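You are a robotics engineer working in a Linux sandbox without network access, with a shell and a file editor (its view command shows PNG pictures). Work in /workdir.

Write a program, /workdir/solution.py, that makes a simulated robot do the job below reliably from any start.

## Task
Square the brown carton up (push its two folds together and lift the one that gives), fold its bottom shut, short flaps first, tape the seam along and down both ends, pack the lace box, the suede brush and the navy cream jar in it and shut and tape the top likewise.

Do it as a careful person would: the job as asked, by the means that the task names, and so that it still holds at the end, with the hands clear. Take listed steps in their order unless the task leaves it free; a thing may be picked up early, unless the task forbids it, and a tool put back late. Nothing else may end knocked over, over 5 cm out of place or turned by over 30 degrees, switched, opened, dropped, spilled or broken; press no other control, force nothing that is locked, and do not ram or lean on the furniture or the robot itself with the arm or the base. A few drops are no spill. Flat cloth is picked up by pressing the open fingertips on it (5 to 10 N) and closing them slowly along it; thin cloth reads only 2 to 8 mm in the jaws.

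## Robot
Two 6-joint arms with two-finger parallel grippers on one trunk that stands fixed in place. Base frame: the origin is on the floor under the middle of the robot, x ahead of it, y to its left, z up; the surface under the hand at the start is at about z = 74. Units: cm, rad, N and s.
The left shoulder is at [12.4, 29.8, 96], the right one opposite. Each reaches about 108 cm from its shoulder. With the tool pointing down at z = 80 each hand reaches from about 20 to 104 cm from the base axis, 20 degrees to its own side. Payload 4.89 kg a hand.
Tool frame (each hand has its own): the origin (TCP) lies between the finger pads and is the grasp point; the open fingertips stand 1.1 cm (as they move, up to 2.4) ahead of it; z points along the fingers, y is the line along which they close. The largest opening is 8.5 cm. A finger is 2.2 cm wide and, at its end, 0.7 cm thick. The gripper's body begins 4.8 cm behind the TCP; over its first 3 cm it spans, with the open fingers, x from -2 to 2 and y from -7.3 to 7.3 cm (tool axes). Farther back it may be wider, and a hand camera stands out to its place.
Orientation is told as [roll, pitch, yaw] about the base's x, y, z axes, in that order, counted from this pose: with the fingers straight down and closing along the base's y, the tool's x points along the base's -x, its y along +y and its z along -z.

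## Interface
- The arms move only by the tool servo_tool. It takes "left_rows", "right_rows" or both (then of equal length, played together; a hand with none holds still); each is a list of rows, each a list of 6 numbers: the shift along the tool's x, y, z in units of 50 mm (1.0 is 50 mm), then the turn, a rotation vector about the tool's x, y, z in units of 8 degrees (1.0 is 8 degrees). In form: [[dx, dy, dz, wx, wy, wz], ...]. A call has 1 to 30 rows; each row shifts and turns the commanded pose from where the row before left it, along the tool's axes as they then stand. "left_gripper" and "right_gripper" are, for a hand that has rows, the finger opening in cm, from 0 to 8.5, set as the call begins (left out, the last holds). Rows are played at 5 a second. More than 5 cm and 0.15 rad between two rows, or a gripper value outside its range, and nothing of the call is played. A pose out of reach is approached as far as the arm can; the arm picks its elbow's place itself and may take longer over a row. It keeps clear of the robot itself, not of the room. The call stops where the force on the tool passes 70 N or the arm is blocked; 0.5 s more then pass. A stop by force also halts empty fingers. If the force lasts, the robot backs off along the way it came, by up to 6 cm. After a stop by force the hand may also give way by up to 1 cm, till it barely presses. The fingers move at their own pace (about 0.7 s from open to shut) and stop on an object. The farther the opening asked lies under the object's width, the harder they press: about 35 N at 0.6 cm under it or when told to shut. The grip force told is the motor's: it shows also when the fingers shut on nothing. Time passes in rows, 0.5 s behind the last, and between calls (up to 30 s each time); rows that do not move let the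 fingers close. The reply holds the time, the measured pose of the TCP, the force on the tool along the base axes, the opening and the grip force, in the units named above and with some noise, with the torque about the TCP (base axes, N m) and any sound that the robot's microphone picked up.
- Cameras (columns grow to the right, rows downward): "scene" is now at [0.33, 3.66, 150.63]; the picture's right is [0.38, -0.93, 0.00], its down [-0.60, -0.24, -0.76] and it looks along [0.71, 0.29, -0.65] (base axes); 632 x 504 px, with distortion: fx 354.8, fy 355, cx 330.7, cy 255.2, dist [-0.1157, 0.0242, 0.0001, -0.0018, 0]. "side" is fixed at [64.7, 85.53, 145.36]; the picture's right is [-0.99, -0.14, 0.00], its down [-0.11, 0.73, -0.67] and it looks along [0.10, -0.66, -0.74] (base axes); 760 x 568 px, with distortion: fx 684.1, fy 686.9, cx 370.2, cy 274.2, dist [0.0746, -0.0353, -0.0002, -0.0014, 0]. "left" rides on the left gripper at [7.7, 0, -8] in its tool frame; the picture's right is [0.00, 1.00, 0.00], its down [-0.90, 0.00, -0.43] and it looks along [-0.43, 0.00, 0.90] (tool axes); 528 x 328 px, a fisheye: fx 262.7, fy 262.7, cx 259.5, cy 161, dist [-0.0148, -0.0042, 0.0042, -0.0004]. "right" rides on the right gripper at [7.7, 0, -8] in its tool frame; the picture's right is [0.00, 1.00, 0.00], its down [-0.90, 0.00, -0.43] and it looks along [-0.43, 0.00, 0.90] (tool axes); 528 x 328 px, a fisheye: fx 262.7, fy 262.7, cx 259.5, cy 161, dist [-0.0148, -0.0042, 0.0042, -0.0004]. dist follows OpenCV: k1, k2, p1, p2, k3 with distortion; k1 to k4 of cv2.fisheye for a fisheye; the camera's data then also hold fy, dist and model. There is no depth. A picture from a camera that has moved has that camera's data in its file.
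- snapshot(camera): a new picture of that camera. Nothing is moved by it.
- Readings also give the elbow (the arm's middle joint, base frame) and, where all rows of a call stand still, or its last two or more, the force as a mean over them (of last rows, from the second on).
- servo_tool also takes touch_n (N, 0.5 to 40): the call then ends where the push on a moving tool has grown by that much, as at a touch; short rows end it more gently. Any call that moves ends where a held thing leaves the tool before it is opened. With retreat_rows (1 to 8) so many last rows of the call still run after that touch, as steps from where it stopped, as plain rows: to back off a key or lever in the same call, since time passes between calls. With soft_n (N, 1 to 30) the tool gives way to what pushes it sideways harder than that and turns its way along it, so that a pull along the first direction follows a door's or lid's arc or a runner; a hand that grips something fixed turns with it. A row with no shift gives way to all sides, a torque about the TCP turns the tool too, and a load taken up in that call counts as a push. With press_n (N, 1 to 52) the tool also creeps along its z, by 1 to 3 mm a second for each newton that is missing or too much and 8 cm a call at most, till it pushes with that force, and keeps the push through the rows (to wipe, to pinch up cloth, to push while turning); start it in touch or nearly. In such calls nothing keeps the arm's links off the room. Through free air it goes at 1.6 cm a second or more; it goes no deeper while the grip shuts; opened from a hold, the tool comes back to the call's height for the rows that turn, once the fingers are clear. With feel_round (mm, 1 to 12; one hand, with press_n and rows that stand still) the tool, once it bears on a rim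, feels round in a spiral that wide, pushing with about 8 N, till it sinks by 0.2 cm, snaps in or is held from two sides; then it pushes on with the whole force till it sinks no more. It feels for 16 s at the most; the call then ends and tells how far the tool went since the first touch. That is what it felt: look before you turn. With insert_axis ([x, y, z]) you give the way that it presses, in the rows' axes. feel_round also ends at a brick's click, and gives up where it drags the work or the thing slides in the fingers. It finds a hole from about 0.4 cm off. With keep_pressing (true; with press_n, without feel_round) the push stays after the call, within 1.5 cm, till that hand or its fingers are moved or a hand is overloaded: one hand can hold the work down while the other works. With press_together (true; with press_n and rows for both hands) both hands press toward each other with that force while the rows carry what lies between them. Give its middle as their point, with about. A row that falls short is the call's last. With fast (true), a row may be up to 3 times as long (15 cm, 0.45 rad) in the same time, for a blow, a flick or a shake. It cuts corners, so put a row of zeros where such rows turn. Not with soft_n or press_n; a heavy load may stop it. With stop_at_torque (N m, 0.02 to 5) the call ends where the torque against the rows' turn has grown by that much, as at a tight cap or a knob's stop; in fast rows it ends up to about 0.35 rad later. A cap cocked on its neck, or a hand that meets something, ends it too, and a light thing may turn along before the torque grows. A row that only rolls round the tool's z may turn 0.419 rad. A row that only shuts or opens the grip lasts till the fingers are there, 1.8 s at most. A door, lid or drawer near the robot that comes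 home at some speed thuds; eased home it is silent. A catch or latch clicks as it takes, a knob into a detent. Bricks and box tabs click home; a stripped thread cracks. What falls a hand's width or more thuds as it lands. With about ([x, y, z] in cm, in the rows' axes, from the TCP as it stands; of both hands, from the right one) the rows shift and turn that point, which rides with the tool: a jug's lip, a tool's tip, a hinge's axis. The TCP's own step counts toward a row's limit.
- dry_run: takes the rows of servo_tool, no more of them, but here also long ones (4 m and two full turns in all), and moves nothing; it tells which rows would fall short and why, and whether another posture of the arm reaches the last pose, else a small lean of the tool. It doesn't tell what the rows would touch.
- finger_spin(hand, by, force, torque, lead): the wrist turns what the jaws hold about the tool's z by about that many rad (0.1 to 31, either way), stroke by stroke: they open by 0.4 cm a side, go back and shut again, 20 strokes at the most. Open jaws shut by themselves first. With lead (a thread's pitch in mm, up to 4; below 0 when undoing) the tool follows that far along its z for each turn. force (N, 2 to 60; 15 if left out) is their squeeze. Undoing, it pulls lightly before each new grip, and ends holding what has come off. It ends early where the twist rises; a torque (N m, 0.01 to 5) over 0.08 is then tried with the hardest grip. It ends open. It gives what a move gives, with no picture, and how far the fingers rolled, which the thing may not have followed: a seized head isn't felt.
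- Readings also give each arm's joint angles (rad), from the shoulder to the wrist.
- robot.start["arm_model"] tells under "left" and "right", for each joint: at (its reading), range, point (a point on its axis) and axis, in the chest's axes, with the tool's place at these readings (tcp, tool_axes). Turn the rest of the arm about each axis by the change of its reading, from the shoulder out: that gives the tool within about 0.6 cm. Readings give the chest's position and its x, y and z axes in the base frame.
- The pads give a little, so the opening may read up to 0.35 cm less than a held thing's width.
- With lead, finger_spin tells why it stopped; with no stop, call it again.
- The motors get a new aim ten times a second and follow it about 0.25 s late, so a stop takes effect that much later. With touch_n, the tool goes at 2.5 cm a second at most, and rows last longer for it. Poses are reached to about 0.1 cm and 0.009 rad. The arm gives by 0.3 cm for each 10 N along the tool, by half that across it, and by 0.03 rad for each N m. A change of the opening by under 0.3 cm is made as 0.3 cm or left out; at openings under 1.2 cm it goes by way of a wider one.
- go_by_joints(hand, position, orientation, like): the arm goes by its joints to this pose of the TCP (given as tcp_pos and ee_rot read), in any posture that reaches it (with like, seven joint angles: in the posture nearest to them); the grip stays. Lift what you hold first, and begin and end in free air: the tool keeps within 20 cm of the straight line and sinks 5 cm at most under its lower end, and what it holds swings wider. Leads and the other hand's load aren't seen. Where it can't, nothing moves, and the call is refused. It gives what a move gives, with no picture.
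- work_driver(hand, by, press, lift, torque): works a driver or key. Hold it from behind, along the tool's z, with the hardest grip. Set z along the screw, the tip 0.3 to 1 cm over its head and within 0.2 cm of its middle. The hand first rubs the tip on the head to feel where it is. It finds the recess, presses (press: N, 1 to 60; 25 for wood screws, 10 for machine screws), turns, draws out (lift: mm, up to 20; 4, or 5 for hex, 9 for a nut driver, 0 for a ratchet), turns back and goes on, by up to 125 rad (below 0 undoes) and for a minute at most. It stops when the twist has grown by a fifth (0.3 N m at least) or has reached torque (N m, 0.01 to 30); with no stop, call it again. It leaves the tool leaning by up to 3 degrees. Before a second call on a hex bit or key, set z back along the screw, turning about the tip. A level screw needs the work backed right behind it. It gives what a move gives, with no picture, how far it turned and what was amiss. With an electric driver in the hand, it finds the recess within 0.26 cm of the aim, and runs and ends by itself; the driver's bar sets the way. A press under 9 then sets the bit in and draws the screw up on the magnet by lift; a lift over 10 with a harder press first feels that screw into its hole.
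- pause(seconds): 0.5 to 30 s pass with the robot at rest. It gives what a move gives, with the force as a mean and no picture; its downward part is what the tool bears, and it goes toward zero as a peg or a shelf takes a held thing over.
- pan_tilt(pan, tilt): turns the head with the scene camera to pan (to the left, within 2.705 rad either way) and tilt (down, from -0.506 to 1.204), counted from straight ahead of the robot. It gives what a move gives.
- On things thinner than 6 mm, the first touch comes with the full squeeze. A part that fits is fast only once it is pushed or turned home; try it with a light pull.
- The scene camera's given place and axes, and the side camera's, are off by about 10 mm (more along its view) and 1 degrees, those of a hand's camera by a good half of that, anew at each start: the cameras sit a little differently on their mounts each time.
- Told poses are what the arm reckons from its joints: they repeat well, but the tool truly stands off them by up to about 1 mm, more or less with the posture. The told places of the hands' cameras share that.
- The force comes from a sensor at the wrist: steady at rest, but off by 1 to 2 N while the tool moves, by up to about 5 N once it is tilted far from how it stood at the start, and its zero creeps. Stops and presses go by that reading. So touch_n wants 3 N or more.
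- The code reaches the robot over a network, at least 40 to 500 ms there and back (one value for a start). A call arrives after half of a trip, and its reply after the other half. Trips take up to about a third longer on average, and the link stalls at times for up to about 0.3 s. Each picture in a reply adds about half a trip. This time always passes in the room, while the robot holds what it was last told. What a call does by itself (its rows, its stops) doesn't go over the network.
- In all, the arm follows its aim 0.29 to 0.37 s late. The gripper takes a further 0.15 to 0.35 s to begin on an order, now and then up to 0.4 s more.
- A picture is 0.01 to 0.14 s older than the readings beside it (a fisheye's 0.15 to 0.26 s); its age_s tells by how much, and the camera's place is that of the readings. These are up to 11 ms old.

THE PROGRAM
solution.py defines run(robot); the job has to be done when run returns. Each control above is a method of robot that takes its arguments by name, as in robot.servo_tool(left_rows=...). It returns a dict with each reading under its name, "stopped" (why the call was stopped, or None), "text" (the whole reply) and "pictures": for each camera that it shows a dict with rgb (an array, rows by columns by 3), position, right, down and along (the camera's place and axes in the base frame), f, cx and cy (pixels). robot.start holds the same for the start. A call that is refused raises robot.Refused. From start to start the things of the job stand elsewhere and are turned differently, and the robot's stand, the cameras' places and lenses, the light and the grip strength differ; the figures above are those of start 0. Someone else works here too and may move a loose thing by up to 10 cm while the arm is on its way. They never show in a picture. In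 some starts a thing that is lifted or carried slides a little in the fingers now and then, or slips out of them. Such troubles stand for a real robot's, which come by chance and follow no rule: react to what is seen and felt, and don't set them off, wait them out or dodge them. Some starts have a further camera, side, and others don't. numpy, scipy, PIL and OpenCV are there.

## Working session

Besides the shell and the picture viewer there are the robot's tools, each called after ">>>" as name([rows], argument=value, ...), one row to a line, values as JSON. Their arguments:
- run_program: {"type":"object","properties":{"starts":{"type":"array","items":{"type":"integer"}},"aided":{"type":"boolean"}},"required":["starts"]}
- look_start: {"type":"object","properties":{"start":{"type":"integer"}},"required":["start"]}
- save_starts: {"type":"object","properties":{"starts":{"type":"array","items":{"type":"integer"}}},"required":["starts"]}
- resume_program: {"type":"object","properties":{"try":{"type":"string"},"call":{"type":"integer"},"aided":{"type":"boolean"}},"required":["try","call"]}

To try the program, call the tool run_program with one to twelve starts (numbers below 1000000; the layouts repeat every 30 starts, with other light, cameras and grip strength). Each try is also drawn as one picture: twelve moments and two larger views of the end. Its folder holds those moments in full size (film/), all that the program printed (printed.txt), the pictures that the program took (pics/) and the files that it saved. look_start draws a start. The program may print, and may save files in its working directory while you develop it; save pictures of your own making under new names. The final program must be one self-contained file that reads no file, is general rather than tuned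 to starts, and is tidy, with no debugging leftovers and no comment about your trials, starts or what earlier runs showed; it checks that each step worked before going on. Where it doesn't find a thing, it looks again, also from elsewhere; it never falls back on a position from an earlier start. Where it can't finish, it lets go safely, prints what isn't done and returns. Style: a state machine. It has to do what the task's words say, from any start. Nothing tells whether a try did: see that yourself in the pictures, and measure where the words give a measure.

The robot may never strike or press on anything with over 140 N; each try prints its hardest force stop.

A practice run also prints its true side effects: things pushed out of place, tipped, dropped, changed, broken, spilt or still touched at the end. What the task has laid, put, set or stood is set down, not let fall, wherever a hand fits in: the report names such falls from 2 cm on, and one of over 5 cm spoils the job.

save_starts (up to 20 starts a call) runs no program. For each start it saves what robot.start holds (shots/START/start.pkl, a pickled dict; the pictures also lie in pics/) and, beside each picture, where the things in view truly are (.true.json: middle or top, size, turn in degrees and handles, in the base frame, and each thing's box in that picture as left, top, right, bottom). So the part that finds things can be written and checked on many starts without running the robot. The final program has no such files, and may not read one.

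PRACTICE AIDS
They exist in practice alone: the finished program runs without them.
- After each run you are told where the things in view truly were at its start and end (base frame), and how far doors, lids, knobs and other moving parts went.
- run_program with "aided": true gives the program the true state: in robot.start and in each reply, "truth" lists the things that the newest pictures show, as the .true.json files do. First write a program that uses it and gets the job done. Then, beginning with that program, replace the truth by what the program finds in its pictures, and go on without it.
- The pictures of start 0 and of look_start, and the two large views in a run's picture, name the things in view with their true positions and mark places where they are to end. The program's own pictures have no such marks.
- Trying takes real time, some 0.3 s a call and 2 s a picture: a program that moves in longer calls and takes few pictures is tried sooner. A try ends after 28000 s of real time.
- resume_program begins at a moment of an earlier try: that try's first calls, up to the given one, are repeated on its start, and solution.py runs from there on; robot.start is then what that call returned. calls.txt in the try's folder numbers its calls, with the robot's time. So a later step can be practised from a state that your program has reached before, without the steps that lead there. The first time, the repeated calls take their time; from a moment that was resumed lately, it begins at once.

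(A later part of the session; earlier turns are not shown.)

```bash
cd /workdir && grep -n "swing_gun\|lay_gun\|PIC left\|##" runs/068_start28/trace.txt | sed -n '/tape: the tape/,$p' | cut -c1-210 | head -40; grep -B6 -A2 "tape gun has slipped" runs/059_start36/trace.txt | cut -c1-170; grep -h "swing_gun" runs/068_start10/trace.txt | cut -c1-170
```

```text
133:## tape: the tape gun has slipped out of the fingers
134:## [119 t310 cpu23] take_gun bottom shut (70.5,30.9,4.2) bbf90 btf2 bw88 fbf88 ftf-1 lbf97 ltf0 lw92 rbf97 rtf-0 rw92
135:## [119 t310 cpu23] return_gun bottom shut (70.5,30.9,4.2) bbf90 btf2 bw88 fbf88 ftf-1 lbf97 ltf0 lw92 rbf97 rtf-0 rw92
140:124 look:903>picture:884>picture:365 PIC left bbf54 btf0 bw92 fbf52 ftf2 lbf97 ltf0 lw88 rbf97 rtf-0 rw88 box(86.8,7.9,75.3)-30/0 inside(66.5,28.7,92.1)-87/ brush(81.3,-1.4,76.1)-135/1 jar(71.4,0.6,76.1)81/
142:126 look:903>picture:884>picture:365 PIC left bbf54 btf0 bw92 fbf52 ftf2 lbf97 ltf0 lw88 rbf97 rtf-0 rw88 box(86.8,7.9,75.3)-30/0 inside(66.5,28.7,92.1)-87/ brush(81.3,-1.4,76.1)-135/1 jar(71.4,0.6,76.1)81/
143:##    gun (93.5,57.5,145.3) 1
154:## [136 t364 cpu30] return_gun bottom shut (70.5,30.9,4.2) bbf54 btf0 bw92 fbf52 ftf2 lbf97 ltf0 lw88 rbf97 rtf-0 rw88
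157:139 look:903>picture:884>picture:365 PIC left bbf54 btf0 bw92 fbf52 ftf2 lbf97 ltf0 lw88 rbf97 rtf-0 rw88 box(86.8,7.9,75.3)-30/0 inside(66.5,28.7,92.1)-87/ brush(81.3,-1.4,76.1)-135/1 jar(71.4,0.6,76.1)81/
158:##    gun (83.3,57.3,145.4) 1
163:144 t400 slide_gun:1660>lay_gun:1641>servo:2004 19 L(83.7,49.0,77.2) F(0.4,0.3,-0.2) o2.2 
164:145 t402 slide_gun:1660>lay_gun:1642>servo:2004 2 L(83.8,49.0,77.0) F(0.0,0.6,-1.2) o2.2 STOP stopped in row 2 (left hand): the force on the tool changed by as much
165:146 t403 lay_gun:1644>grip:256>servo:2004 1 L(83.8,49.0,77.0) F(0.3,0.2,1.1) o5.0 
166:147 t405 slide_gun:1660>lay_gun:1645>servo:2004 4 L(83.6,49.1,84.8) F(-0.2,-0.1,1.1) o5.0 
167:## [147 t405 cpu34] return_gun bottom shut (70.5,30.9,4.2) bbf54 btf0 bw92 fbf52 ftf2 lbf97 ltf0 lw88 rbf97 rtf-0 rw88
170:150 look:903>picture:884>picture:365 PIC left bbf54 btf0 bw92 fbf52 ftf2 lbf97 ltf0 lw88 rbf97 rtf-0 rw88 box(86.8,7.9,75.3)-30/0 inside(66.5,28.7,92.1)-87/ brush(81.3,-1.4,76.1)-135/1 jar(71.4,0.6,76.1)81/
171:##    gun (83.4,57.9,81.2) 1
174:153 t432 swing_gun:1704>take_handle:1630>servo:2004 16 L(83.4,45.3,77.0) F(0.2,-0.5,1.3) o4.2 
176:155 t441 swing_gun:1705>lay_gun:1641>servo:2004 30 L(92.2,52.3,104.0) F(1.0,-0.3,-2.8) o2.2 
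177:156 t447 swing_gun:1705>lay_gun:1641>servo:2004 30 L(78.5,55.5,92.9) F(0.3,0.5,0.7) o0.0 STOP stopped in row 30 (left hand): the held thing left the tool; the comma stopped in row 30 (left hand): the held t
178:## return_gun: the tape gun has slipped out of the fingers
179:## [156 t447 cpu40] return_gun bottom shut (70.5,30.9,4.2) bbf54 btf0 bw92 fbf52 ftf2 lbf97 ltf0 lw88 rbf97 rtf-0 rw88
182:159 look:903>picture:884>picture:365 PIC left bbf54 btf0 bw92 fbf52 ftf2 lbf97 ltf0 lw88 rbf97 rtf-0 rw88 box(86.8,7.9,75.3)-30/0 inside(66.5,28.7,92.1)-87/ brush(81.3,-1.4,76.1)-135/1 jar(71.4,0.6,76.1)81/
184:161 look:903>picture:884>picture:365 PIC left bbf54 btf0 bw92 fbf52 ftf2 lbf97 ltf0 lw88 rbf97 rtf-0 rw88 box(86.8,7.9,75.3)-30/0 inside(66.5,28.7,92.1)-87/ brush(81.3,-1.4,76.1)-135/1 jar(71.4,0.6,76.1)81/
186:163 look:903>picture:884>picture:365 PIC left -0 bbf54 btf0 bw92 fbf52 ftf2 lbf97 ltf0 lw88 rbf97 rtf-0 rw88 box(86.8,7.9,75.3)-30/0 inside(66.5,28.7,92.1)-87/ brush(81.3,-1.4,76.1)-135/1 jar(71.4,0.6,76.1)
187:##    gun (80.8,64.3,2.4) 1
198:## [173 t492 cpu47] return_gun bottom shut (70.5,30.9,4.2) -0 bbf54 btf0 bw92 fbf52 ftf2 lbf97 ltf0 lw88 rbf97 rtf-0 rw88
201:176 look:903>picture:884>picture:365 PIC left -0 bbf54 btf0 bw92 fbf52 ftf2 lbf97 ltf0 lw88 rbf97 rtf-0 rw88 box(86.8,7.9,75.3)-30/0 inside(66.5,28.7,92.1)-87/ brush(81.3,-1.4,76.1)-135/1 jar(71.4,0.6,76.1)
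203:178 look:903>picture:884>picture:365 PIC left -0 bbf54 btf0 bw92 fbf52 ftf2 lbf97 ltf0 lw88 rbf97 rtf-0 rw88 box(86.8,7.9,75.3)-30/0 inside(66.5,28.7,92.1)-87/ brush(81.3,-1.4,76.1)-135/1 jar(71.4,0.6,76.1)
204:##    gun (80.1,54.7,333.0) 1
208:182 t524 slide_gun:1660>lay_gun:1641>servo:2004 20 L(75.2,55.0,77.2) F(0.5,-0.5,-2.8) o2.2 
209:183 t525 slide_gun:1660>lay_gun:1642>servo:2004 2 L(75.2,55.0,76.9) F(1.6,0.6,4.4) o2.2 
210:184 t527 lay_gun:1644>grip:256>servo:2004 1 L(75.2,55.0,76.9) F(0.7,-0.5,1.1) o5.0 
211:185 t529 slide_gun:1660>lay_gun:1645>servo:2004 5 L(75.2,55.0,84.9) F(0.8,-0.7,0.8) o5.0 
212:## [185 t529 cpu53] return_gun bottom shut (70.5,30.9,4.2) -0 bbf54 btf0 bw92 fbf52 ftf2 lbf97 ltf0 lw88 rbf97 rtf-0 rw88
215:188 look:903>picture:884>picture:365 PIC left -0 bbf54 btf0 bw92 fbf52 ftf2 lbf97 ltf0 lw88 rbf97 rtf-0 rw88 box(86.8,7.9,75.3)-30/0 inside(66.5,28.7,92.1)-87/ brush(81.3,-1.4,76.1)-135/1 jar(71.4,0.6,76.1)
216:##    gun (83.5,58.4,10.5) 1
217:## [188 t536 cpu55] long_flaps bottom shut (70.5,30.9,4.2) -0 bbf54 btf0 bw92 fbf52 ftf2 lbf97 ltf0 lw88 rbf97 rtf-0 rw88
219:190 look:903>picture:884>picture:365 PIC left -0 bbf54 btf0 bw92 fbf52 ftf2 lbf97 ltf0 lw88 rbf97 rtf-0 rw88 box(86.8,7.9,75.3)-30/0 inside(66.5,28.7,92.1)-87/ brush(81.3,-1.4,76.1)-135/1 jar(71.4,0.6,76.1)
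233:## [203 t575 cpu56] take_gun bottom shut (66.6,28.5,3.3) -0 bbf90 btf2 bw92 fbf85 ftf0 lbf97 ltf0 lw88 rbf97 rtf-0 rw88
236:206 look:903>picture:884>picture:365 PIC left -0 bbf90 btf2 bw92 fbf86 ftf0 lbf97 ltf0 lw88 rbf97 rtf-0 rw88 box(86.8,7.9,75.3)-30/0 inside(67.0,28.9,92.1)-86/ brush(81.3,-1.4,76.1)-135/1 jar(71.4,0.6,76.1)
135 t371 swing_gun:1566>take_handle:1526>travel:359 6 L(72.6,48.3,84.9) F(0.3,0.4,-0.8) o4.2 
136 t375 return_gun:1507>swing_gun:1566>take_handle:1527 16 L(72.6,48.3,76.9) F(0.4,0.4,-0.4) o4.2 
137 t377 swing_gun:1566>take_handle:1529>grip:255 1 L(72.6,48.3,76.9) F(0.1,0.2,0.3) o2.2 
138 t384 return_gun:1507>swing_gun:1567 30 L(75.8,51.5,104.7) F(0.0,-0.8,-3.9) o2.2 
139 t391 return_gun:1507>swing_gun:1567 30 L(77.7,56.9,103.7) F(-0.7,-0.7,-3.1) o2.2 
140 t393 return_gun:1507>swing_gun:1567 30 L(77.1,57.8,104.3) F(-0.7,-0.7,1.3) o0.0 STOP stopped in row 8 (left hand): the held thing left the tool; the comman stopped in
## return_gun: the tape gun has slipped out of the fingers
## [140 t393 cpu8] return_gun bottom shut (70.9,30.8,5.6) bbf54 btf1 bw92 fbf53 ftf2 lbf97 ltf0 lw88 rbf97 rw88
141 t399 return_gun:1494>park:938>travel:359 28 L(46.0,52.0,106.0) F(0.3,0.0,-0.1) o8.5 
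150 t406 swing_gun:1704>take_handle:1630>servo:2004 17 L(77.3,62.1,77.0) F(0.2,0.3,0.8) o4.2 
152 t414 swing_gun:1705>lay_gun:1641>servo:2004 30 L(84.8,62.7,106.8) F(0.6,0.0,-3.3) o2.2 
153 t421 swing_gun:1705>lay_gun:1641>servo:2004 30 L(98.8,61.9,105.7) F(0.8,0.7,-3.4) o2.2 
154 t428 swing_gun:1705>lay_gun:1641>servo:2004 30 L(84.4,59.1,91.7) F(1.0,0.7,2.4) o2.2 
155 t430 swing_gun:1705>lay_gun:1641>servo:2004 7 L(79.1,58.7,81.7) F(2.4,1.0,1.2) o2.2 
156 t432 swing_gun:1705>lay_gun:1642>servo:2004 11 L(78.6,58.7,79.5) F(0.8,0.3,0.8) o2.2 STOP stopped in row 7 (left hand): the force on the tool changed by as much
158 t435 swing_gun:1705>lay_gun:1645>servo:2004 3 L(78.5,58.7,84.9) F(0.8,0.7,0.4) o5.0 
```

```bash
cd /workdir && cat b.sh clean.sh && wc -l src/*.py && awk 'length>120{print FILENAME": "FNR": "length}' src/[a-e]*.py
```

```text
# usage: sh b.sh [stop] [try call [state]]
cd /workdir; cat src/a_geometry.py src/b_robot.py src/c_vision.py src/d_things.py src/e_job.py src/dev.py > solution.py
python3 - "$@" <<'PY'
import sys,json
a=sys.argv[1:]+[None]*4
json.dump({'stop':a[0],'try':a[1],'call':int(a[2] or 0),'state':a[3]},open('/workdir/tmp/cfg.json','w'))
PY
python3 -m pyflakes solution.py 2>/dev/null | head; python3 -c "import ast;ast.parse(open('solution.py').read())"
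cd /workdir; cat src/a_geometry.py src/b_robot.py src/c_vision.py src/d_things.py src/e_job.py > solution.py; python3 -m pyflakes solution.py 2>/dev/null; python3 -c "import ast;ast.parse(open('solution.py').read())"; wc solution.py
   167 src/a_geometry.py
   212 src/b_robot.py
   265 src/c_vision.py
   173 src/d_things.py
    84 src/dev.py
  1091 src/e_job.py
  1992 total
src/dev.py: 11: 174
src/dev.py: 16: 163
src/dev.py: 25: 153
src/dev.py: 34: 230
src/dev.py: 35: 261
src/dev.py: 38: 149
src/dev.py: 39: 154
src/dev.py: 41: 208
src/dev.py: 53: 173
src/dev.py: 55: 162
src/dev.py: 69: 198
src/dev.py: 74: 172
src/e_job.py: 788: 121
```

```bash
cd /workdir && sed -n 1,330p src/e_job.py
```

```text
# ---------------------------------------------------------------- the job

Grasp = namedtuple('Grasp', 'hand spin tilt opening')
PARKED = {'left': (vec(46, 52, 106), DOWN), 'right': (vec(46, -32, 106), DOWN)}
HOLDING = pointing(20, 25) @ rot(EZ, 10)
FOLDING = rot(EY, -15) @ rot(EX, -35) @ rot(EZ, -90) @ DOWN


class Job:
    """What is known of the bench, and one method for each state; each returns the next state."""

    def __init__(self, robot):
        self.rig = Rig(robot, self.obstacles)
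        self.mounts = {hand: np.zeros(6) for hand in SIDE}
        self.furniture = [region(48, 140, -80, 90, 14), region(93, 140, -80, 90, 32), region(-50, 140, 84, 120, 120)]
        self.edge = self.mat = self.station = self.carton = self.stance = self.view = self.latest = None
        self.things, self.lies, self.fallen = {}, {}, set()
        self.gun_home = self.gun_view = self.gun_slide = None
        self.holding_flaps, self.gun_away, self.taped, self.unloaded = False, False, False, None
        self.end = 'bottom'
        self.packed, self.settled, self.postponed = set(), set(), set()
        self.done = set()
        self.visits = Counter()

    # ------------------------------------------------------------ what is where

    def obstacles(self, *without):
        blocks = self.furniture + ([] if self.carton is None or 'carton' in without else [self.carton])
        without += tuple(hold.name for hold in self.rig.held.values() if hold)
        for name, block in self.things.items():
            if name not in without:
                blocks = blocks + (gun_blocks(block) if name == GUN else [block])
        return blocks

    def inside(self, block):
        return self.stance == 'top open' and self.carton.distance(block.at(z=5)) < 0

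    def contents(self):
        return [name for name in ITEMS if self.inside(self.things[name])]

    def ready_to_pack(self):
        """Whether the open carton stands at the work place."""
        return self.stance == 'top open' and math.dist(self.carton[:2], self.station) < 4

    def base(self, block):
        """How thick the card is that an item lies on."""
        return 0.6 if self.inside(block) else 1.2 * (self.stance == 'flat' and block.gap(self.carton) < -0.5)

    def headroom(self, block):
        """How far a hand has to rise from an item before it can travel."""
        return 21 if self.inside(block) else 5.5 + 2 * (block.height > 5)

    def around(self, name):
        """What a hand has to keep clear of at a thing."""
        if name == GUN:  # it may have fallen on the cloth
            return [other for other in self.obstacles(GUN) if other is not self.furniture[CLOTH]]
        if self.inside(self.things[name]):
            return self.obstacles('carton', name) + walls(self.carton)
        return self.obstacles(name)

    def set_carton(self, stance, x, y, yaw=0.0):
        self.stance, self.carton = stance, Block(x, y, yaw, *STANCES[stance][:3])

    def picture(self, hand):
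        self.latest = self.rig.picture(hand).mounted(self.mounts[hand])
        return self.latest

    def look(self, hand, target, distance, bearing=0, slant=0, spins=range(0, 360, 30)):
        """A picture of the target from as near the wished direction as the arm safely gets."""
        rig = self.rig
        wish = rot(rot(EZ, bearing) @ EY, slant) @ EZ
        ways = [(0, 0)] + list(itertools.product((10, 20, 30, 42, 55), range(0, 360, 30)))
        options = [(viewpoint(target, distance, lean, toward, spin), rot(rot(EZ, toward) @ EY, lean) @ EZ)
                   for lean, toward in ways for spin in spins]
        q = joints(hand, [pose for pose, _ in options], 1.0)
        effort = np.linalg.norm((q - joints(hand, [rig.aim[hand]], None)) * (1, 1, 1, 1, 1, 0.4), axis=1)
        cost = effort + 5 * np.array([np.linalg.norm(direction - wish) for _, direction in options])
        for index in np.argsort(np.nan_to_num(cost, nan=1e3))[:np.isfinite(cost).sum()]:
            pose, direction = options[index]
            sight = target + np.linspace(3, distance, 12)[:, None] * direction
            hidden = self.carton is not None and self.carton.distance(target) > 1 > self.carton.distance(sight).min()
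            if not hidden and q[index, 3] < 0.5 and rig.clearance(hand, q[index, None], hand_balls(8.5))[0] > 3:
                rig.travel(hand, pose, 8.5)
                return self.picture(hand)
        if distance < 40:
            return self.look(hand, target, distance + 6, bearing, slant, spins)
        raise Trouble(f'the {hand} camera has no view of {target.round()}')

    def sight_carton(self, *stances):
        """Looks for the carton in one of the stances and notes where it is."""
        last = self.carton
        for bearing, slant, distance in ((180, 0, 28), (150, 25, 30), (210, 25, 36)):
            distance += 8 * (stances[0] == 'flat')
            view = self.look('left', last.at(z=STANCES[stances[0]][2]), distance, bearing, slant,
                             last.yaw + vec(-20, 0, 20, 160, 200))
            area, yaws = last._replace(length=26, width=26), last.yaw + np.arange(-36, 37, 6)
            fits = {stance: locate([view], carton_shape(stance), area, yaws, 1.4) for stance in stances}
            stance, fit = max(fits.items(), key=lambda pair: pair[1].support)
            unmoved = stance == self.stance and math.dist(fit[:2], last[:2]) < 1 and abs(fit.yaw - last.yaw) < 4
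            if fit.support > (0.4 if unmoved and slant else 0.6):  # bent flaps spoil a part of the outline
                self.set_carton(stance, *fit[:3])
                self.view = view
                return self.carton
        raise Trouble(f'the carton is not seen {stances[0]}')

    def recognise(self, name, views, area):
        """Notes where a thing is, and how it lies, if the views show it within the area."""
        def plausible(fit):  # the instruction card shows cartons that are shaped like the brush, but on white paper
            at_card = name == 'suede brush' and fit.support > 0 and fit.x > self.edge + 33
            return not (at_card and darker_than_ground(views, Block(*fit[:3], *BRUSH[0].size)))

        lies, taken = [GUN_LIE] if name == GUN else ITEMS[name].lies[:1], []
        if name in ITEMS and (name in self.fallen or area is self.carton):
            lies, taken = ITEMS[name].lies, [self.things[other] for other in earlier_items(name)]
        elif name in self.fallen:
            lies = [UPRIGHT, OVERTURNED, ON_EDGE]
        fits = [(locate(views, lie.shape, area, lie.yaws, taken=taken, plausible=plausible), lie) for lie in lies]
        fit, lie = max(fits, key=lambda pair: pair[0].support - pair[1].least_support)
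        if fit.support > lie.least_support:
            self.things[name], self.lies[name] = Block(*fit[:3], *lie.size), lie
        return bool(fit.support > lie.least_support)

    def bench(self, name):
        """The part of the table where a thing may lie."""
        if name == GUN:
            return region(self.edge - 10, self.edge + 52, -45 if name in self.fallen else 35, 90)
        return region(self.edge - 3, self.edge + 44, -25, 60)

    def find(self, name):
        """Looks closely at a thing: where it was last, then from other sides, then all over the table."""
        def look_into_carton(bearing, slant):
            view = self.look('left', self.carton.at(z=self.carton.height), 21, bearing, slant / 2.5)
            return self.recognise(name, [view], self.carton)

        def look_at(target, *way):
            hand = 'right' if target[1] < -8 and not self.holding_flaps else 'left'
            if not self.holding_flaps:
                self.park(OTHER[hand])
            return self.look(hand, target, *way)

        def seen_closely(bearing, slant, again=True):
            last = self.things[name]
            if self.inside(last):
                return look_into_carton(bearing, slant)
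            target = last.at(-4 * (name == GUN), 0, last.height)
            distance, size = (32, 50) if name == GUN else (25, 28)
            view = look_at(target, distance, bearing, slant)
            if not self.recognise(name, [view], Block(*target[:2], 0, size, size, 0)):
                return False
            now = self.things[name]
            centred = math.dist(target[:2], now.at(-4 * (name == GUN))[:2]) < 4
            return centred or not again or seen_closely(180, 0, False)

        if name in self.things and any(seen_closely(*way) for way in ((180, 0), (120, 25), (240, 25))):
            return self.things[name]
        if name in ITEMS and self.stance == 'top open' and look_into_carton(180, 0):
            return self.things[name]
        for x, y in ((12, 0), (30, 5), (30, 35), (15, 58), (35, 65), (20, -22)):
            view = look_at(vec(self.edge + x, y, TABLE), 36)
            if self.recognise(name, [view], self.bench(name)) and seen_closely(180, 0):
                return self.things[name]
        if name in ITEMS:  # the next search allows for every way in which it may lie
            self.fallen.add(name)
        raise Trouble(f'the {name} is not found')

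    def park(self, hand):
        if np.linalg.norm(self.rig.pose(hand)[0] - PARKED[hand][0]) > 3:
            self.rig.travel(hand, PARKED[hand], 8.5)

    # ------------------------------------------------------------ finding everything

    def survey(self):
        """Finds the bench and the things on it, and the true places of the cameras from the flat carton."""
        stops = {'left': (((76, 34), 42, 20, 180, 0), ((80, 52), 38, 10, 180, -90),
                          ((80, 22), 38, 8, 180, -165), ((84, 10), 34, 15, 170, 100)),
                 'right': (((78, 16), 40, 25, 215, 20), ((78, 16), 38, 15, 230, -120), ((78, 20), 38, 20, 240, 110))}
        views, fits, again = {}, {}, self.visits['survey'] - 1
        for hand in ('right', 'left'):
            self.park(OTHER[hand])
            views[hand] = []
            for target, distance, slant, bearing, spin in stops[hand]:
                pose = viewpoint(vec(*target, TABLE), distance + 2 * again, slant + 4 * again, bearing, spin)
                self.rig.travel(hand, pose)
                views[hand].append(self.rig.picture(hand))
            shape = carton_shape('flat')
            rough = locate(views[hand], shape, region(58, 102, 8, 50), range(-45, 46, 5), 1.6)
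            self.mounts[hand] = np.zeros(6)
            fits[hand] = refine(views[hand], shape, np.array(rough[:3]), (2, 1.2, 0.7, 0.5), self.mounts[hand])
            if fits[hand].support < 0.65:
                raise Trouble(f'the {hand} camera does not show the flat carton')
        mat_side, self.mat = mat_corner(views['left'] + views['right'])
        self.edge = table_edge(views['left'] + views['right'], mat_side)
        self.furniture = surroundings(self.edge, self.mat)
        self.set_carton('flat', *fits['left'][:3])
        for name in (*ITEMS, GUN):
            if not self.recognise(name, views['left'], self.bench(name)):
                self.find(name)
        self.station = work_place(self.edge, self.mat)
        return 'align'

    def review(self):
        """Looks for all items again after a hand has met something where the table seemed to be free."""
        for name in ITEMS:
            self.find(name)
        self.park('right')
        return 'align'

    # ------------------------------------------------------------ making room

    def way_to_berth(self, flat):
        """The steps that take the flat carton square to the table's edge, where both arms reach its folds."""
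        x, gun = self.edge + 4.5, gun_blocks(self.things[GUN])

        def way_to(y):
            return [flat._replace(x=flat.x + (x - flat.x) * k, y=flat.y + (y - flat.y) * k, yaw=flat.yaw * (1 - k))
                    for k in np.linspace(0.125, 1, 8)]

        def room(way, blocks):
            """The gap to the blocks at the end of a way, less by what the way comes nearer to them."""
            gaps = np.minimum([[step.gap(block) for block in blocks] for step in (flat, *way)], 1)
            return gaps[-1].min() + (gaps.min(0) - gaps[[0, -1]].min(0)).min()

        def merit(y):
            way, fingers = way_to(y), region(x - 4, x + 4, y + 20, y + 23.5)
            return (room(way, [self.things[name] for name in ITEMS]) + 3 * min(room(way, gun), *map(fingers.gap, gun))
                    - 0.05 * abs(y - self.station[1] - 3))

        return way_to(max(np.arange(20, 42, 0.5), key=merit))

    def align(self):
        """Draws the flat carton to its berth under the fingertips of both hands."""
        rig = self.rig
        flat = self.sight_carton('flat')
        way = self.way_to_berth(flat)
        goal = way[-1]
        if abs(goal.x - flat.x) < 1.5 and abs(goal.y - flat.y) < 2.5 and abs(flat.yaw) < 3:
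            return 'gather'
        for name, block in self.things.items():
            if name in ITEMS and min(step.gap(block) for step in way) < min(0.3, flat.gap(block) - 0.2):
                self.find(name)
                if not (self.relocate(name, way) or self.pull(name, way)):
                    raise Trouble(f'there is no way to move the {name} out of the way')
                self.park('right')
                return 'align'
        touch = {'left': ((-1.5, 12, 1.1), rot(EY, -10) @ DOWN),
                 'right': ((-1.5, -13, 1.3), rot(EZ, 40) @ rot(EY, -30) @ DOWN)}

        def tips(block, height):
            return {hand: shifted(fingertip(block.at(*at), axes), 0, 0, height) for hand, (at, axes) in touch.items()}

        for hand, pose in tips(flat, 6).items():
            rig.travel(hand, pose, 0)
        rig.move(**tips(flat, 0.5), rest=3)
        for hand in SIDE:
            rig.press(hand, -EZ, 6, 1.6, rig.force(hand))
        depth = {hand: rig.aim[hand][0][2] - pose[0][2] for hand, pose in tips(flat, 0).items()}
        lag = 0.6 * unit(goal.at() - flat.at() + 1e-3)
        drawn = {hand: shifted(pose, *lag[:2], depth[hand]) for hand, pose in tips(goal, 0).items()}
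        rig.move(**drawn, step=1.2, rest=2)
        self.carton = goal
        rig.move(**tips(goal, 7))
        self.park('right')
        return 'align'

    def way_in(self, block, pose):
        """The poses that lead to an item: along the fingers or, into the carton, straight down."""
        if self.inside(block):
            return [shifted(pose, 0, 0, up) for up in (self.headroom(block), 15, 11, 8, 5, 2.5, 0)]
        return [backed(pose, back) for back in (7, 3, 0)]

    def grasps(self, block, hands, tilts, blocks, margin=0.0, wrist=0.0):
        """The ways to take or leave an item that are in reach and clear of the blocks, best first."""
        options, found = list(itertools.product(range(0, 360, 15 if block.length < 5 else 180), tilts)), []
        poses = [on_item(block, spin, tilt, self.base(block)) for spin, tilt in options]
        ways = [self.way_in(block, pose) + [shifted(pose, 0, 0, 5.5)] for pose in poses]
        for hand, play in itertools.product(hands, (2.8, 1.4, 0.9)[:2 + self.inside(block)]):
            gaps, heights = (self.rig.clearances(hand, ways, block.width + play, solids, 0.5 + margin)
                             for solids in (blocks, [TABLETOP]))
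            for index in np.flatnonzero(np.minimum(gaps - margin / 2, heights) > 0.2):
                grasp = Grasp(hand, *options[index], block.width + play)
                twist = abs(joints(hand, [poses[index]])[0, 5] - wrist)
                askew = abs(wrap(grasp.spin, 90)) / 15 * (block.length > block.width)
                room = min(play, 2 * gaps[index]) + min(gaps[index], 2)
                if askew < play:
                    found.append((abs(grasp.tilt) / 20 + 0.3 * twist + askew + 0.5 * (hand == 'right') - room, grasp))
        return [grasp for _, grasp in sorted(found)]

    def packing_grasps(self, name, block, margin=0.0):
        """The ways to take an item when its turn comes, with the open carton standing by."""
        carton = self.carton if self.ready_to_pack() else Block(*self.station, 0.0, *STANCES['top open'][:3])
        gone = earlier_items(name) if self.stance == 'flat' else ()
        blocks = self.obstacles('carton', name, *gone) + [carton._replace(length=19.5, width=26.5)]
        blocks = self.around(name) if self.inside(block) else blocks
        return self.grasps(block, ['left'], [ITEMS[name].tilt], blocks, margin, math.radians(ITEMS[name].spin))

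    def work_zones(self):
        """The parts of the table that the carton and the hands at it will take up."""
        x, y = self.station
        zones = [region(x - 30, x + 11.5, y - 19.5, y + 25)]
        if self.stance == 'flat':
            zones += [region(x - 30, self.carton.x + 7.5, min(self.carton.y - 26.5, y - 22), y), self.carton]
        return zones

    def hinders(self, block, margin=0.0):
        return any(block.gap(zone) <= margin for zone in self.work_zones())

    def well_placed(self, name, block, margin=0.0):
        """Whether an item is out of the way of the work on the carton and can be taken for packing."""
        return not self.hinders(block, margin) and bool(self.packing_grasps(name, block, margin))

    def handy(self, block, blocks):
        """Whether the packing hand can take an item without leaning far."""
        return bool(self.grasps(block, ['left'], range(-30, 31, 10), blocks, 0.6))

    def relocate(self, name, reserved=()):
        """Carries an item to a free place beside or behind the carton. Tells whether there is a way."""
        block, blocks = self.things[name], self.obstacles(name) + list(reserved)
        ways = {}
        for grasp in self.grasps(block, SIDE, range(-55, 36, 5), self.around(name)):
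            ways.setdefault((grasp.hand, grasp.tilt), grasp)
        yaws = range(0, 180 if block.length > block.width else 1, 30)
        spots = [block._replace(x=x, y=y, yaw=yaw) for x in self.edge + np.arange(7, 37, 1.5) for y in range(-10, 50, 2)
                 for yaw in yaws if ways and math.dist((x, y), SHOULDER[:2]) < 94]
        spots.sort(key=lambda spot: math.dist(spot[:2], block[:2]) + math.dist(spot[:2], SHOULDER[:2]))
        for for_good, spot in itertools.product((True, False)[:1 + bool(reserved)], spots):
            if (all(spot.gap(other) > (3.2 if other.height < 5 else 2) for other in blocks)
                    and (not for_good or self.well_placed(name, spot, 0.8))):
                for grasp in ways.values():
```

```bash
cd /workdir && sed -n 330,700p src/e_job.py
```

```text
                for grasp in ways.values():
                    for there in self.grasps(spot, [grasp.hand], [grasp.tilt], blocks):
                        self.packed.discard(name)
                        self.pick(name, grasp)
                        self.put(there.hand, on_item(spot, there.spin, there.tilt, 0), there.opening)
                        self.things[name] = spot
                        return True
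        return False

    def pull_ends(self, name, blocks):
        """The places that a thing can be slid to, those where it can be taken first."""
        block = self.things[name]
        goal = (self.gun_home if name == GUN else self.slot(name) if self.inside(block) else SHOULDER)[:2]
        ends = []
        for length, bearing in itertools.product((10, 6, 3, 1.5), range(0, 360, 20)):
            trail = [block._replace(x=block.x + k * length * cos(bearing), y=block.y + k * length * sin(bearing))
                     for k in (0.3, 0.55, 0.8, 1)]
            end = trail[-1]
            if end.x > self.edge + 5 and all(part.gap(other) > min(0.3, block.gap(other) - 0.1)
                                             for part in trail for other in blocks):
                stuck = name == GUN or not self.handy(end, blocks)
                off = math.dist(end[:2], goal)
                if not stuck or off < math.dist(block[:2], goal) - 1.5:
                    ends.append((stuck, off, end))
        return [end for _, _, end in sorted(ends)]

    def pull(self, name, reserved=()):
        """Slides a thing under the shut fingers toward a place where it can be taken. Tells whether there is a way."""
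        rig, block = self.rig, self.things[name]
        blocks, spare = self.around(name), (block.length - block.width) / 2
        outward = math.degrees(math.atan2(block.y - SHOULDER[1], block.x - SHOULDER[0]))
        starts = [fingertip(block.at(along, 0, self.base(block) + block.height),
                            pointing(outward + swerve, dip) @ rot(EZ, spin))
                  for along in ((3,) if name == GUN else (0, spare, -spare))
                  for swerve in sorted(range(-150, 181, 30), key=abs)
                  for dip in (60, 70, 80, 50, 40, 32, 22) for spin in (0, 14, -14, 90, -90, 180)]
        rises = np.linspace(0, self.headroom(block) - 2, 7)
        gaps = rig.clearances('left', [[shifted(start, 0, 0, up) for up in rises] for start in starts], 0, blocks, 0.4)
        starts = [start for start, gap in zip(starts, gaps) if gap > 0.4]
        ends = self.pull_ends(name, blocks) if starts else []
        for end in [end for end in ends if all(end.gap(other) > 0.5 for other in reserved)]:
            shift = end.at() - block.at()
            ways = [[shifted(start, *shift / 2)] + [shifted(start, *shift[:2], up) for up in rises] for start in starts]
            for index in np.flatnonzero(rig.clearances('left', ways, 0, blocks + [TABLETOP], 0.4) > 0.4):
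                start = starts[index]
                self.park('right')
                rig.travel('left', shifted(start, 0, 0, rises[-1]), 0)
                zero = rig.feel('left')
                rig.move(left=shifted(start, 0, 0, -1.5), step=0.5, touch_n=4)
                rig.feel('left')
                rig.press('left', -EZ, 9 if name == GUN else 4.5, 1.5, zero)
                rig.move(left=shifted(rig.aim['left'], *shift), step=0.8, rest=2)
                self.things[name] = end
                rig.move(left=ways[index][-1], step=2)
                rig.grip('left', 8.5)
                return True
        return False

    def gather(self):
        """Moves the items that lie in the way, or too far off to be packed past the standing carton."""
        def draw_nearer(name):
            return not self.handy(self.things[name], self.around(name)) and self.pull(name)

        def clear_away(name):
            zones = self.work_zones()
            return self.hinders(self.things[name]) and (self.relocate(name, zones) or self.pull(name, zones))

        misplaced = [name for name in ITEMS if not self.well_placed(name, self.things[name])]
        misplaced.sort(key=lambda name: self.things[name].x)
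        for action, name in itertools.product((self.relocate, draw_nearer, clear_away), misplaced):
            if self.well_placed(name, self.find(name)) or action(name):
                self.park('right')
                self.find(name)
                return 'gather'
        for name in misplaced:  # one that is merely far off is fetched once the others are packed
            if self.hinders(self.things[name]):
                raise Trouble(f'there is no way to move the {name}')
        return 'square'

    # ------------------------------------------------------------ taking and putting

    def pick(self, name, grasp):
        """Takes an item and lifts it clear."""
        rig, hand, block = self.rig, grasp.hand, self.things[name]
        self.park(OTHER[hand])
        pose, headroom = on_item(block, grasp.spin, grasp.tilt, self.base(block)), self.headroom(block)
        rig.travel(hand, self.way_in(block, pose)[0], grasp.opening)
        view, shapes = self.picture(hand), [lie.shape for lie in ITEMS[name].lies if lie.size == self.lies[name].size]
        if all(refine([view], shape, np.array(block[:3]), (0.8,)).support < 0.4 for shape in shapes):
            raise Trouble(f'the {name} is no longer where it was')
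        blocked = rig.move(**{hand: pose}, step=0.5, touch_n=10)
        if blocked:  # perhaps by a neighbour, which narrower fingers pass
            rig.move(**{hand: backed(rig.aim[hand], 2)})
            rig.grip(hand, block.width + 0.9)
            blocked = rig.move(**{hand: pose}, step=0.5, touch_n=10)
        if blocked:
            pose = shifted(rig.aim[hand], 0, 0, 0.5)
            if name not in self.fallen:  # one that has fallen may lie on top of something
                raise Trouble(f'the fingers meet something beside the {name}')
            rig.move(**{hand: pose})
        rig.grip(hand, min(block.width, block.height) - 1.2)
        if min(abs(rig.opening(hand) - size) for size in (block.width, block.height)) > 0.75:
            rig.grip(hand, grasp.opening)
            raise Trouble(f'the {name} is not in the fingers')
        self.note_hold(name, hand, pose, grasp.opening, headroom)
        rig.move(**{hand: shifted(pose, 0, 0, headroom)}, step=1.5)

    def note_hold(self, name, hand, pose, opening, headroom):
        block = self.things[name]
        if name == GUN:
            balls = GUN_BALLS * (1, self.gun_side(), 1, 1)
        else:
            balls = [(x * (block.length - block.width) / 2, 0, self.base(block) + block.height / 2,
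                      max(block.width, block.height) / 2 + 0.2) for x in (-1, 0, 1)]
        balls = np.array([(*(block.at(*middle) - pose[0]) @ pose[1], radius) for *middle, radius in balls])
        self.rig.held[hand] = Hold(name, self.rig.opening(hand), balls, pose, opening, headroom)

    def put(self, hand, pose, opening, headroom=5.5, slack=1.6):
        """Lowers a held thing till it stands, lets go and draws the hand back."""
        rig = self.rig
        rig.travel(hand, shifted(pose, 0, 0, headroom))
        rig.move(**{hand: shifted(pose, 0, 0, -1.5)}, step=0.5, touch_n=5)
        if rig.pose(hand)[0][2] > pose[0][2] + slack:
            raise Trouble(f'the {rig.held[hand].name} meets something on its way down')
        rig.held[hand] = None
        rig.grip(hand, opening)
        rig.move(**{hand: shifted(pose, 0, 0, headroom)}, step=2)

    def put_back(self, hand):
        _, _, _, pose, opening, headroom = self.rig.held[hand]
        if pose is None:  # the gun, held for taping
            self.rig.travel(hand, shifted(self.on_gun(self.gun_home, vec(0, 0, 0)), 0, 0, 7))
            self.watch_gun()
            pose, self.things[GUN] = self.on_gun(self.gun_home, vec(0, 0, 0)), self.gun_home
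        self.put(hand, pose, opening, headroom, math.inf)

    # ------------------------------------------------------------ squaring and turning the carton

    def square(self):
        """Pushes the two folds together, lifts the one that gives and bends the walls past upright."""
        rig = self.rig
        flat = self.sight_carton(*dict.fromkeys((self.stance, 'flat')))
        if self.stance == 'squared':
            self.done.add('square the carton up')
            return 'stand'
        if abs(flat.x - self.edge - 4.5) > 2 or abs(flat.yaw) > 4:
            return 'align'

        def room_beside_gun(along, opening):
            way = [two_fingers('left', flat.at(along, 21.15, height), 0, opening) for height in (0.15, 1.5, 3, 5)]
            return min(0.5, rig.clearances('left', [way], opening, gun_blocks(self.things[GUN]), 0)[0])

        along, opening = max(((0, 6), (-1.2, 6), (-1.6, 4)), key=lambda way: room_beside_gun(*way))
        stop, fold = flat.at(along, 20.45, 0.15), flat.at(0, -20.45, 0.9)

        def at_folds(height, left=0.7, right=-0.9):
            return {'left': two_fingers('left', stop + (0, left, height), 0, opening),
                    'right': one_jaw(fold + (0, right, height), 25)}

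        rig.travel('left', at_folds(7)['left'], opening)
        rig.travel('right', at_folds(7)['right'], 8.5)
        if rig.move(**at_folds(1.5), touch_n=12):
            raise Trouble('a hand meets something beside the folds', 'review')
        rig.move(**at_folds(0), step=0.5, rest=3)
        zero = rig.force('right')
        rig.move(**at_folds(0, -0.3, 0.7), step=0.5, rest=3)
        if (zero - rig.force('right'))[1] < 3:
            raise Trouble('the folds are not between the fingers')
        slide = stop[1] - 12 - self.station[1]

        def raised(angle):
            part = float(np.clip((angle - 30) / 50, 0, 1))
            shift = vec(0, -slide * part, 0)
            return (two_fingers('left', stop + shift + (0, -0.3, 1.1 * part), 34 * part, opening),
                    one_jaw(fold + shift + (0, 16.9 - 16.2 * cos(angle), 15.3 * sin(angle)), 25 + angle / 4.5))

        def bent(angle, deeper=0.0):
            hinge = vec(flat.x, self.station[1] - 12, TABLE + 0.3)
            return shifted(on_corner(hinge, angle, 90 - angle / 2, min(30, angle / 2 - 32)), 0, 0, -deeper)

        left, right = map(list, zip(*map(raised, range(5, 101, 5))))
        self.set_carton('squared', flat.x, self.station[1])
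        rig.move(left=left, right=right + [bent(102)], step=1, turn=4, rest=3)
        with suppress(Trouble):  # walls that give way under the hand only bend further, as they are meant to
            rig.press('right', -EZ, 16, 1.4, zero)
        deeper = (bent(102)[0] - rig.aim['right'][0])[2]
        rig.move(left=[shifted(rig.aim['left'], 0, 3, 1.5), shifted(rig.aim['left'], -6, 16, 20)])
        rig.move(right=[bent(angle, deeper * (127 - angle) / 25) for angle in (108, 114, 119, 124)], step=1.5)
        rig.move(right=[bent(angle) for angle in range(127, 151, 4)], step=0.4, touch_n=15)
        rig.move(right=[bent(angle) for angle in range(132, 91, -5)], step=1.5)
        rig.move(right=[shifted(rig.aim['right'], 0, -2, 1.5), shifted(rig.aim['right'], -3, -10, 6)], step=1.5)
        return 'square'

    def move_carton(self, after, x, y):
        """Takes the carton between both hands and sets it down at a place; a new stance has its near side up."""
        rig, carton, contents = self.rig, self.carton, self.contents()
        start = carton.at(STANCES[self.stance][3], 0, STANCES[self.stance][4])
        end = vec(x, y, TABLE + STANCES[after][4])
        offset = (0, 0) if self.stance == 'bottom shut' else (-0.5, 1.0)

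        def hands(part, gap, lift):
            angle = 90 if after == self.stance else 90 * part
            middle = start + (end - start) * part
            middle[2] = TABLE + lift + (start[2] - TABLE) * cos(angle) + (end[2] - TABLE) * sin(angle)
            return at_ends(middle, carton.yaw * (1 - part), angle, gap, offset)

        for hand, pose in hands(0, 5, 3).items():
            rig.travel(hand, pose, 6)
        rig.move(**hands(0, 3.5, 0), rest=3)
        zero = {hand: rig.force(hand) for hand in SIDE}

        def squeeze():
            return sum((rig.force(hand) - zero[hand])[1] * side for hand, side in SIDE.items()) / 2

        gap = -0.2
        rig.move(**hands(0, gap, 0), step=0.6, rest=3)
        while squeeze() < 8 and gap > -1.2:
            gap -= max(0.1, (10 - squeeze()) * 0.035)
            rig.move(**hands(0, gap, 0), rest=3)
        if squeeze() < 8:
            rig.move(**hands(0, 4, 0))
            raise Trouble('the carton is not between the hands')
        way = [hands(part, gap, 1.5) for part in np.linspace(0, 1, 16)]
        rig.move(**{hand: [poses[hand] for poses in way] for hand in SIDE}, step=2.2, rest=3)
        rig.move(**hands(1, gap, -1.2), step=0.3, touch_n=4)
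        rig.move(**{hand: [shifted(rig.aim[hand], 0, side * out, up) for out, up in ((1.5, 0), (5, 2))]
                    for hand, side in SIDE.items()}, step=1)
        self.set_carton(after, x - STANCES[after][3], y)
        for name in contents:
            block = self.things[name]
            self.things[name] = block._replace(x=block.x + x - carton.x, y=block.y + y - carton.y)

    def stand(self):
        """Stands the squared carton on its top flaps."""
        self.sight_carton('squared', 'bottom open')
        if self.stance == 'squared':
            self.move_carton('bottom open', *self.station)
        return 'short_flaps'

    def lay_over(self):
        """First half of turning the carton upright."""
        self.sight_carton('bottom shut')
        self.move_carton('on its side', self.edge + 7, self.station[1])
        return 'set_upright'

    def set_upright(self):
        self.sight_carton('on its side')
        self.move_carton('top open', *self.station)
        self.end = 'top'
        return 'pack'

    # ------------------------------------------------------------ flaps

    def rim(self):
        return STANCES[self.end + ' open'][4] + HALF_WALL

    def short_flaps(self):
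        """Bends both short flaps far in, so that they spring back to lie flat."""
        rig = self.rig
        carton = self.sight_carton(*(f'{self.end} {flaps}' for flaps in ('open', 'half shut', 'shut')))
        turn = rot(EZ, carton.yaw)
        self.set_carton(self.end + ' half shut', *carton[:3])

        def pose(hand, angle):
            side = SIDE[hand]
            lean = np.interp(angle, [100, 150, 175], [25, 14, 4])
            axes = turn @ rot(EY, -18 * (hand == 'right')) @ rot(EX, -side * lean) @ rot(EZ, -side * 90) @ DOWN
            return on_flap(carton.at(2, side * 12.1, self.rim() - 0.4), -side * turn @ EY, angle,
                           np.interp(angle, [90, 150], [5.5, 4.5]), axes)

        for hand in SIDE:
            rig.travel(hand, shifted(pose(hand, -30), 0, SIDE[hand], 2), 0)
        sweep = {hand: [pose(hand, angle) for angle in np.linspace(-15, 165, 20)] for hand in SIDE}
        rig.move(**sweep, step=1.5, rest=3)
        behind = max(np.linalg.norm(rig.pose(hand)[0] - rig.aim[hand][0]) for hand in SIDE)
        for hand, side in SIDE.items():  # the carton may have slid: each flap is drawn on till it resists
            rig.move(**{hand: shifted(rig.aim[hand], *(1.2 * side * turn @ EY))}, step=0.15, touch_n=4)
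        rig.move(**{hand: [pose(hand, 145), pose(hand, 125), pose(hand, 100), shifted(pose(hand, 80), 0, 0, 3),
                           shifted(pose(hand, 80), -3, 9 * side, 6)] for hand, side in SIDE.items()}, step=2)
        if behind > 1.2:
            raise Trouble('a short flap does not fold in')
        return 'long_flaps'

    def long_flaps(self):
        """Folds both long flaps down and leaves the right hand holding them."""
        rig = self.rig
        self.taped = False
        self.release_flaps()
        self.park('right')
        carton = self.sight_carton(self.end + ' half shut', self.end + ' shut')
        turn, rim = rot(EZ, carton.yaw), self.rim()
        self.set_carton(self.end + ' half shut', *carton[:3])

        def hands(angle):
            radius = np.interp(angle, [-15, 15], [7.1, 6.5])
            return {'left': on_flap(carton.at(8.7, 1, rim), -turn @ EX, angle, radius, turn @ FOLDING),
                    'right': on_flap(carton.at(-8.7, 1, rim), turn @ EX, angle, 6.5, turn @ HOLDING)}

        def sweep(*angles):
            return {hand: [hands(angle)[hand] for angle in np.linspace(*angles)] for hand in SIDE}

        rig.travel('right', shifted(hands(-20)['right'], -2, -2, 2), 0)
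        rig.travel('left', shifted(hands(-20)['left'], 1, 8, 4), 0)
        rig.move(**hands(-20), step=2, rest=3)
        self.unloaded = rig.force('right')
        if rig.move(**sweep(-15, 65, 11), step=0.5, touch_n=17):
            rig.move(**{hand: shifted(rig.aim[hand], 2.5 * side, 0, 0) for hand, side in SIDE.items()}, step=1)
            raise Trouble('the long flaps jam', 'short_flaps')
        rig.move(**sweep(72, 88, 3), step=1, rest=2)
        rig.move(right=[fingertip(carton.at(x, y, rim + 0.8), turn @ HOLDING) for x, y in ((-1, 1), (1.8, 1.5))],
                 left=shifted(hands(90)['left'], *(4 * turn @ EY)), step=1.2, rest=3)
        self.hold_flaps()
        self.set_carton(self.end + ' shut', *carton[:3])
        rig.move(left=[shifted(rig.aim['left'], 0, 3, 4), shifted(rig.aim['left'], -2, 12, 8)])
        rig.grip('left', 8.5)
        return 'take_gun'

    def hold_flaps(self):
        self.holding_flaps = True
        self.rig.press('right', -EZ, 12, 3, self.unloaded)

    def release_flaps(self):
        rig = self.rig
        if self.holding_flaps:
            self.holding_flaps = False
            if not self.taped:  # the flaps spring up
                self.carton = self.carton._replace(height=self.rim() + 6)
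            rig.move(right=[shifted(rig.aim['right'], 0, 0, 3), shifted(rig.aim['right'], -8, -8, 8)], step=2)

    # ------------------------------------------------------------ tape

    def on_gun(self, gun, pivot):
        """The pose that holds the lying gun, turned about a point of it if the wrist's range asks for that."""
        for turn in range(25):
            axes = rot(EZ, gun.yaw - turn)
            pose = self.despite_slide((gun.at(*pivot) + axes @ (GUN_GRIP - pivot), axes @ GUN_TOOL))
            if reachable('left', [pose, shifted(pose, -2, 0, 8)]):
                return pose
        raise Trouble('the handle of the tape gun is out of reach')

    def grasp_gun(self, gun):
        rig = self.rig
        self.gun_slide = np.zeros(3), np.eye(3)
        pose = self.on_gun(gun, GUN_GRIP)
        rig.travel('left', shifted(pose, -2, 0, 8), 6)
        fit = refine([self.picture('left')], GUN_SHAPE, np.array(gun[:3]), (0.8, 0.5))
        if fit.support < 0.4 or math.dist(fit[:2], gun[:2]) > 1:
            raise Trouble('the tape gun is no longer where it was')
        if rig.move(left=[shifted(pose, 0, 0, 4), pose], step=0.5, touch_n=10):
            raise Trouble('the fingers meet something beside the handle of the tape gun')
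        rig.grip('left', 0)
        if abs(rig.opening('left') - 2.2) > 0.5:
            rig.grip('left', 6)
            raise Trouble('the tape gun is not in the fingers')
        if not self.gun_home or math.dist(gun[:2], self.gun_home[:2]) > 3:
            self.gun_home = gun
        self.gun_away = True
        rig.held['left'] = Hold(GUN, rig.opening('left'), np.c_[in_hand(GUN_BALLS), GUN_BALLS[:, 3]], None, 6, 5.5)
        rig.move(left=shifted(pose, 0, 0, 0.6), rest=2)
        self.gun_view = self.picture('left')
        rig.move(left=shifted(pose, 0, 0, 7), step=1.5)

    def watch_gun(self, most=180):
        """Looks how far the gun has slid in the jaws since it was grasped."""
        self.gun_slide = shift, turn = slide(self.gun_view, self.picture('left'), 'red', in_hand(GUN_MARKS))
        balls = np.c_[in_hand(GUN_BALLS) @ turn.T + shift, GUN_BALLS[:, 3]]
        self.rig.held['left'] = self.rig.held['left']._replace(balls=balls)
        if turn[0, 0] < cos(most):
            raise Trouble('the tape gun has turned in the fingers')

    def despite_slide(self, pose):
```

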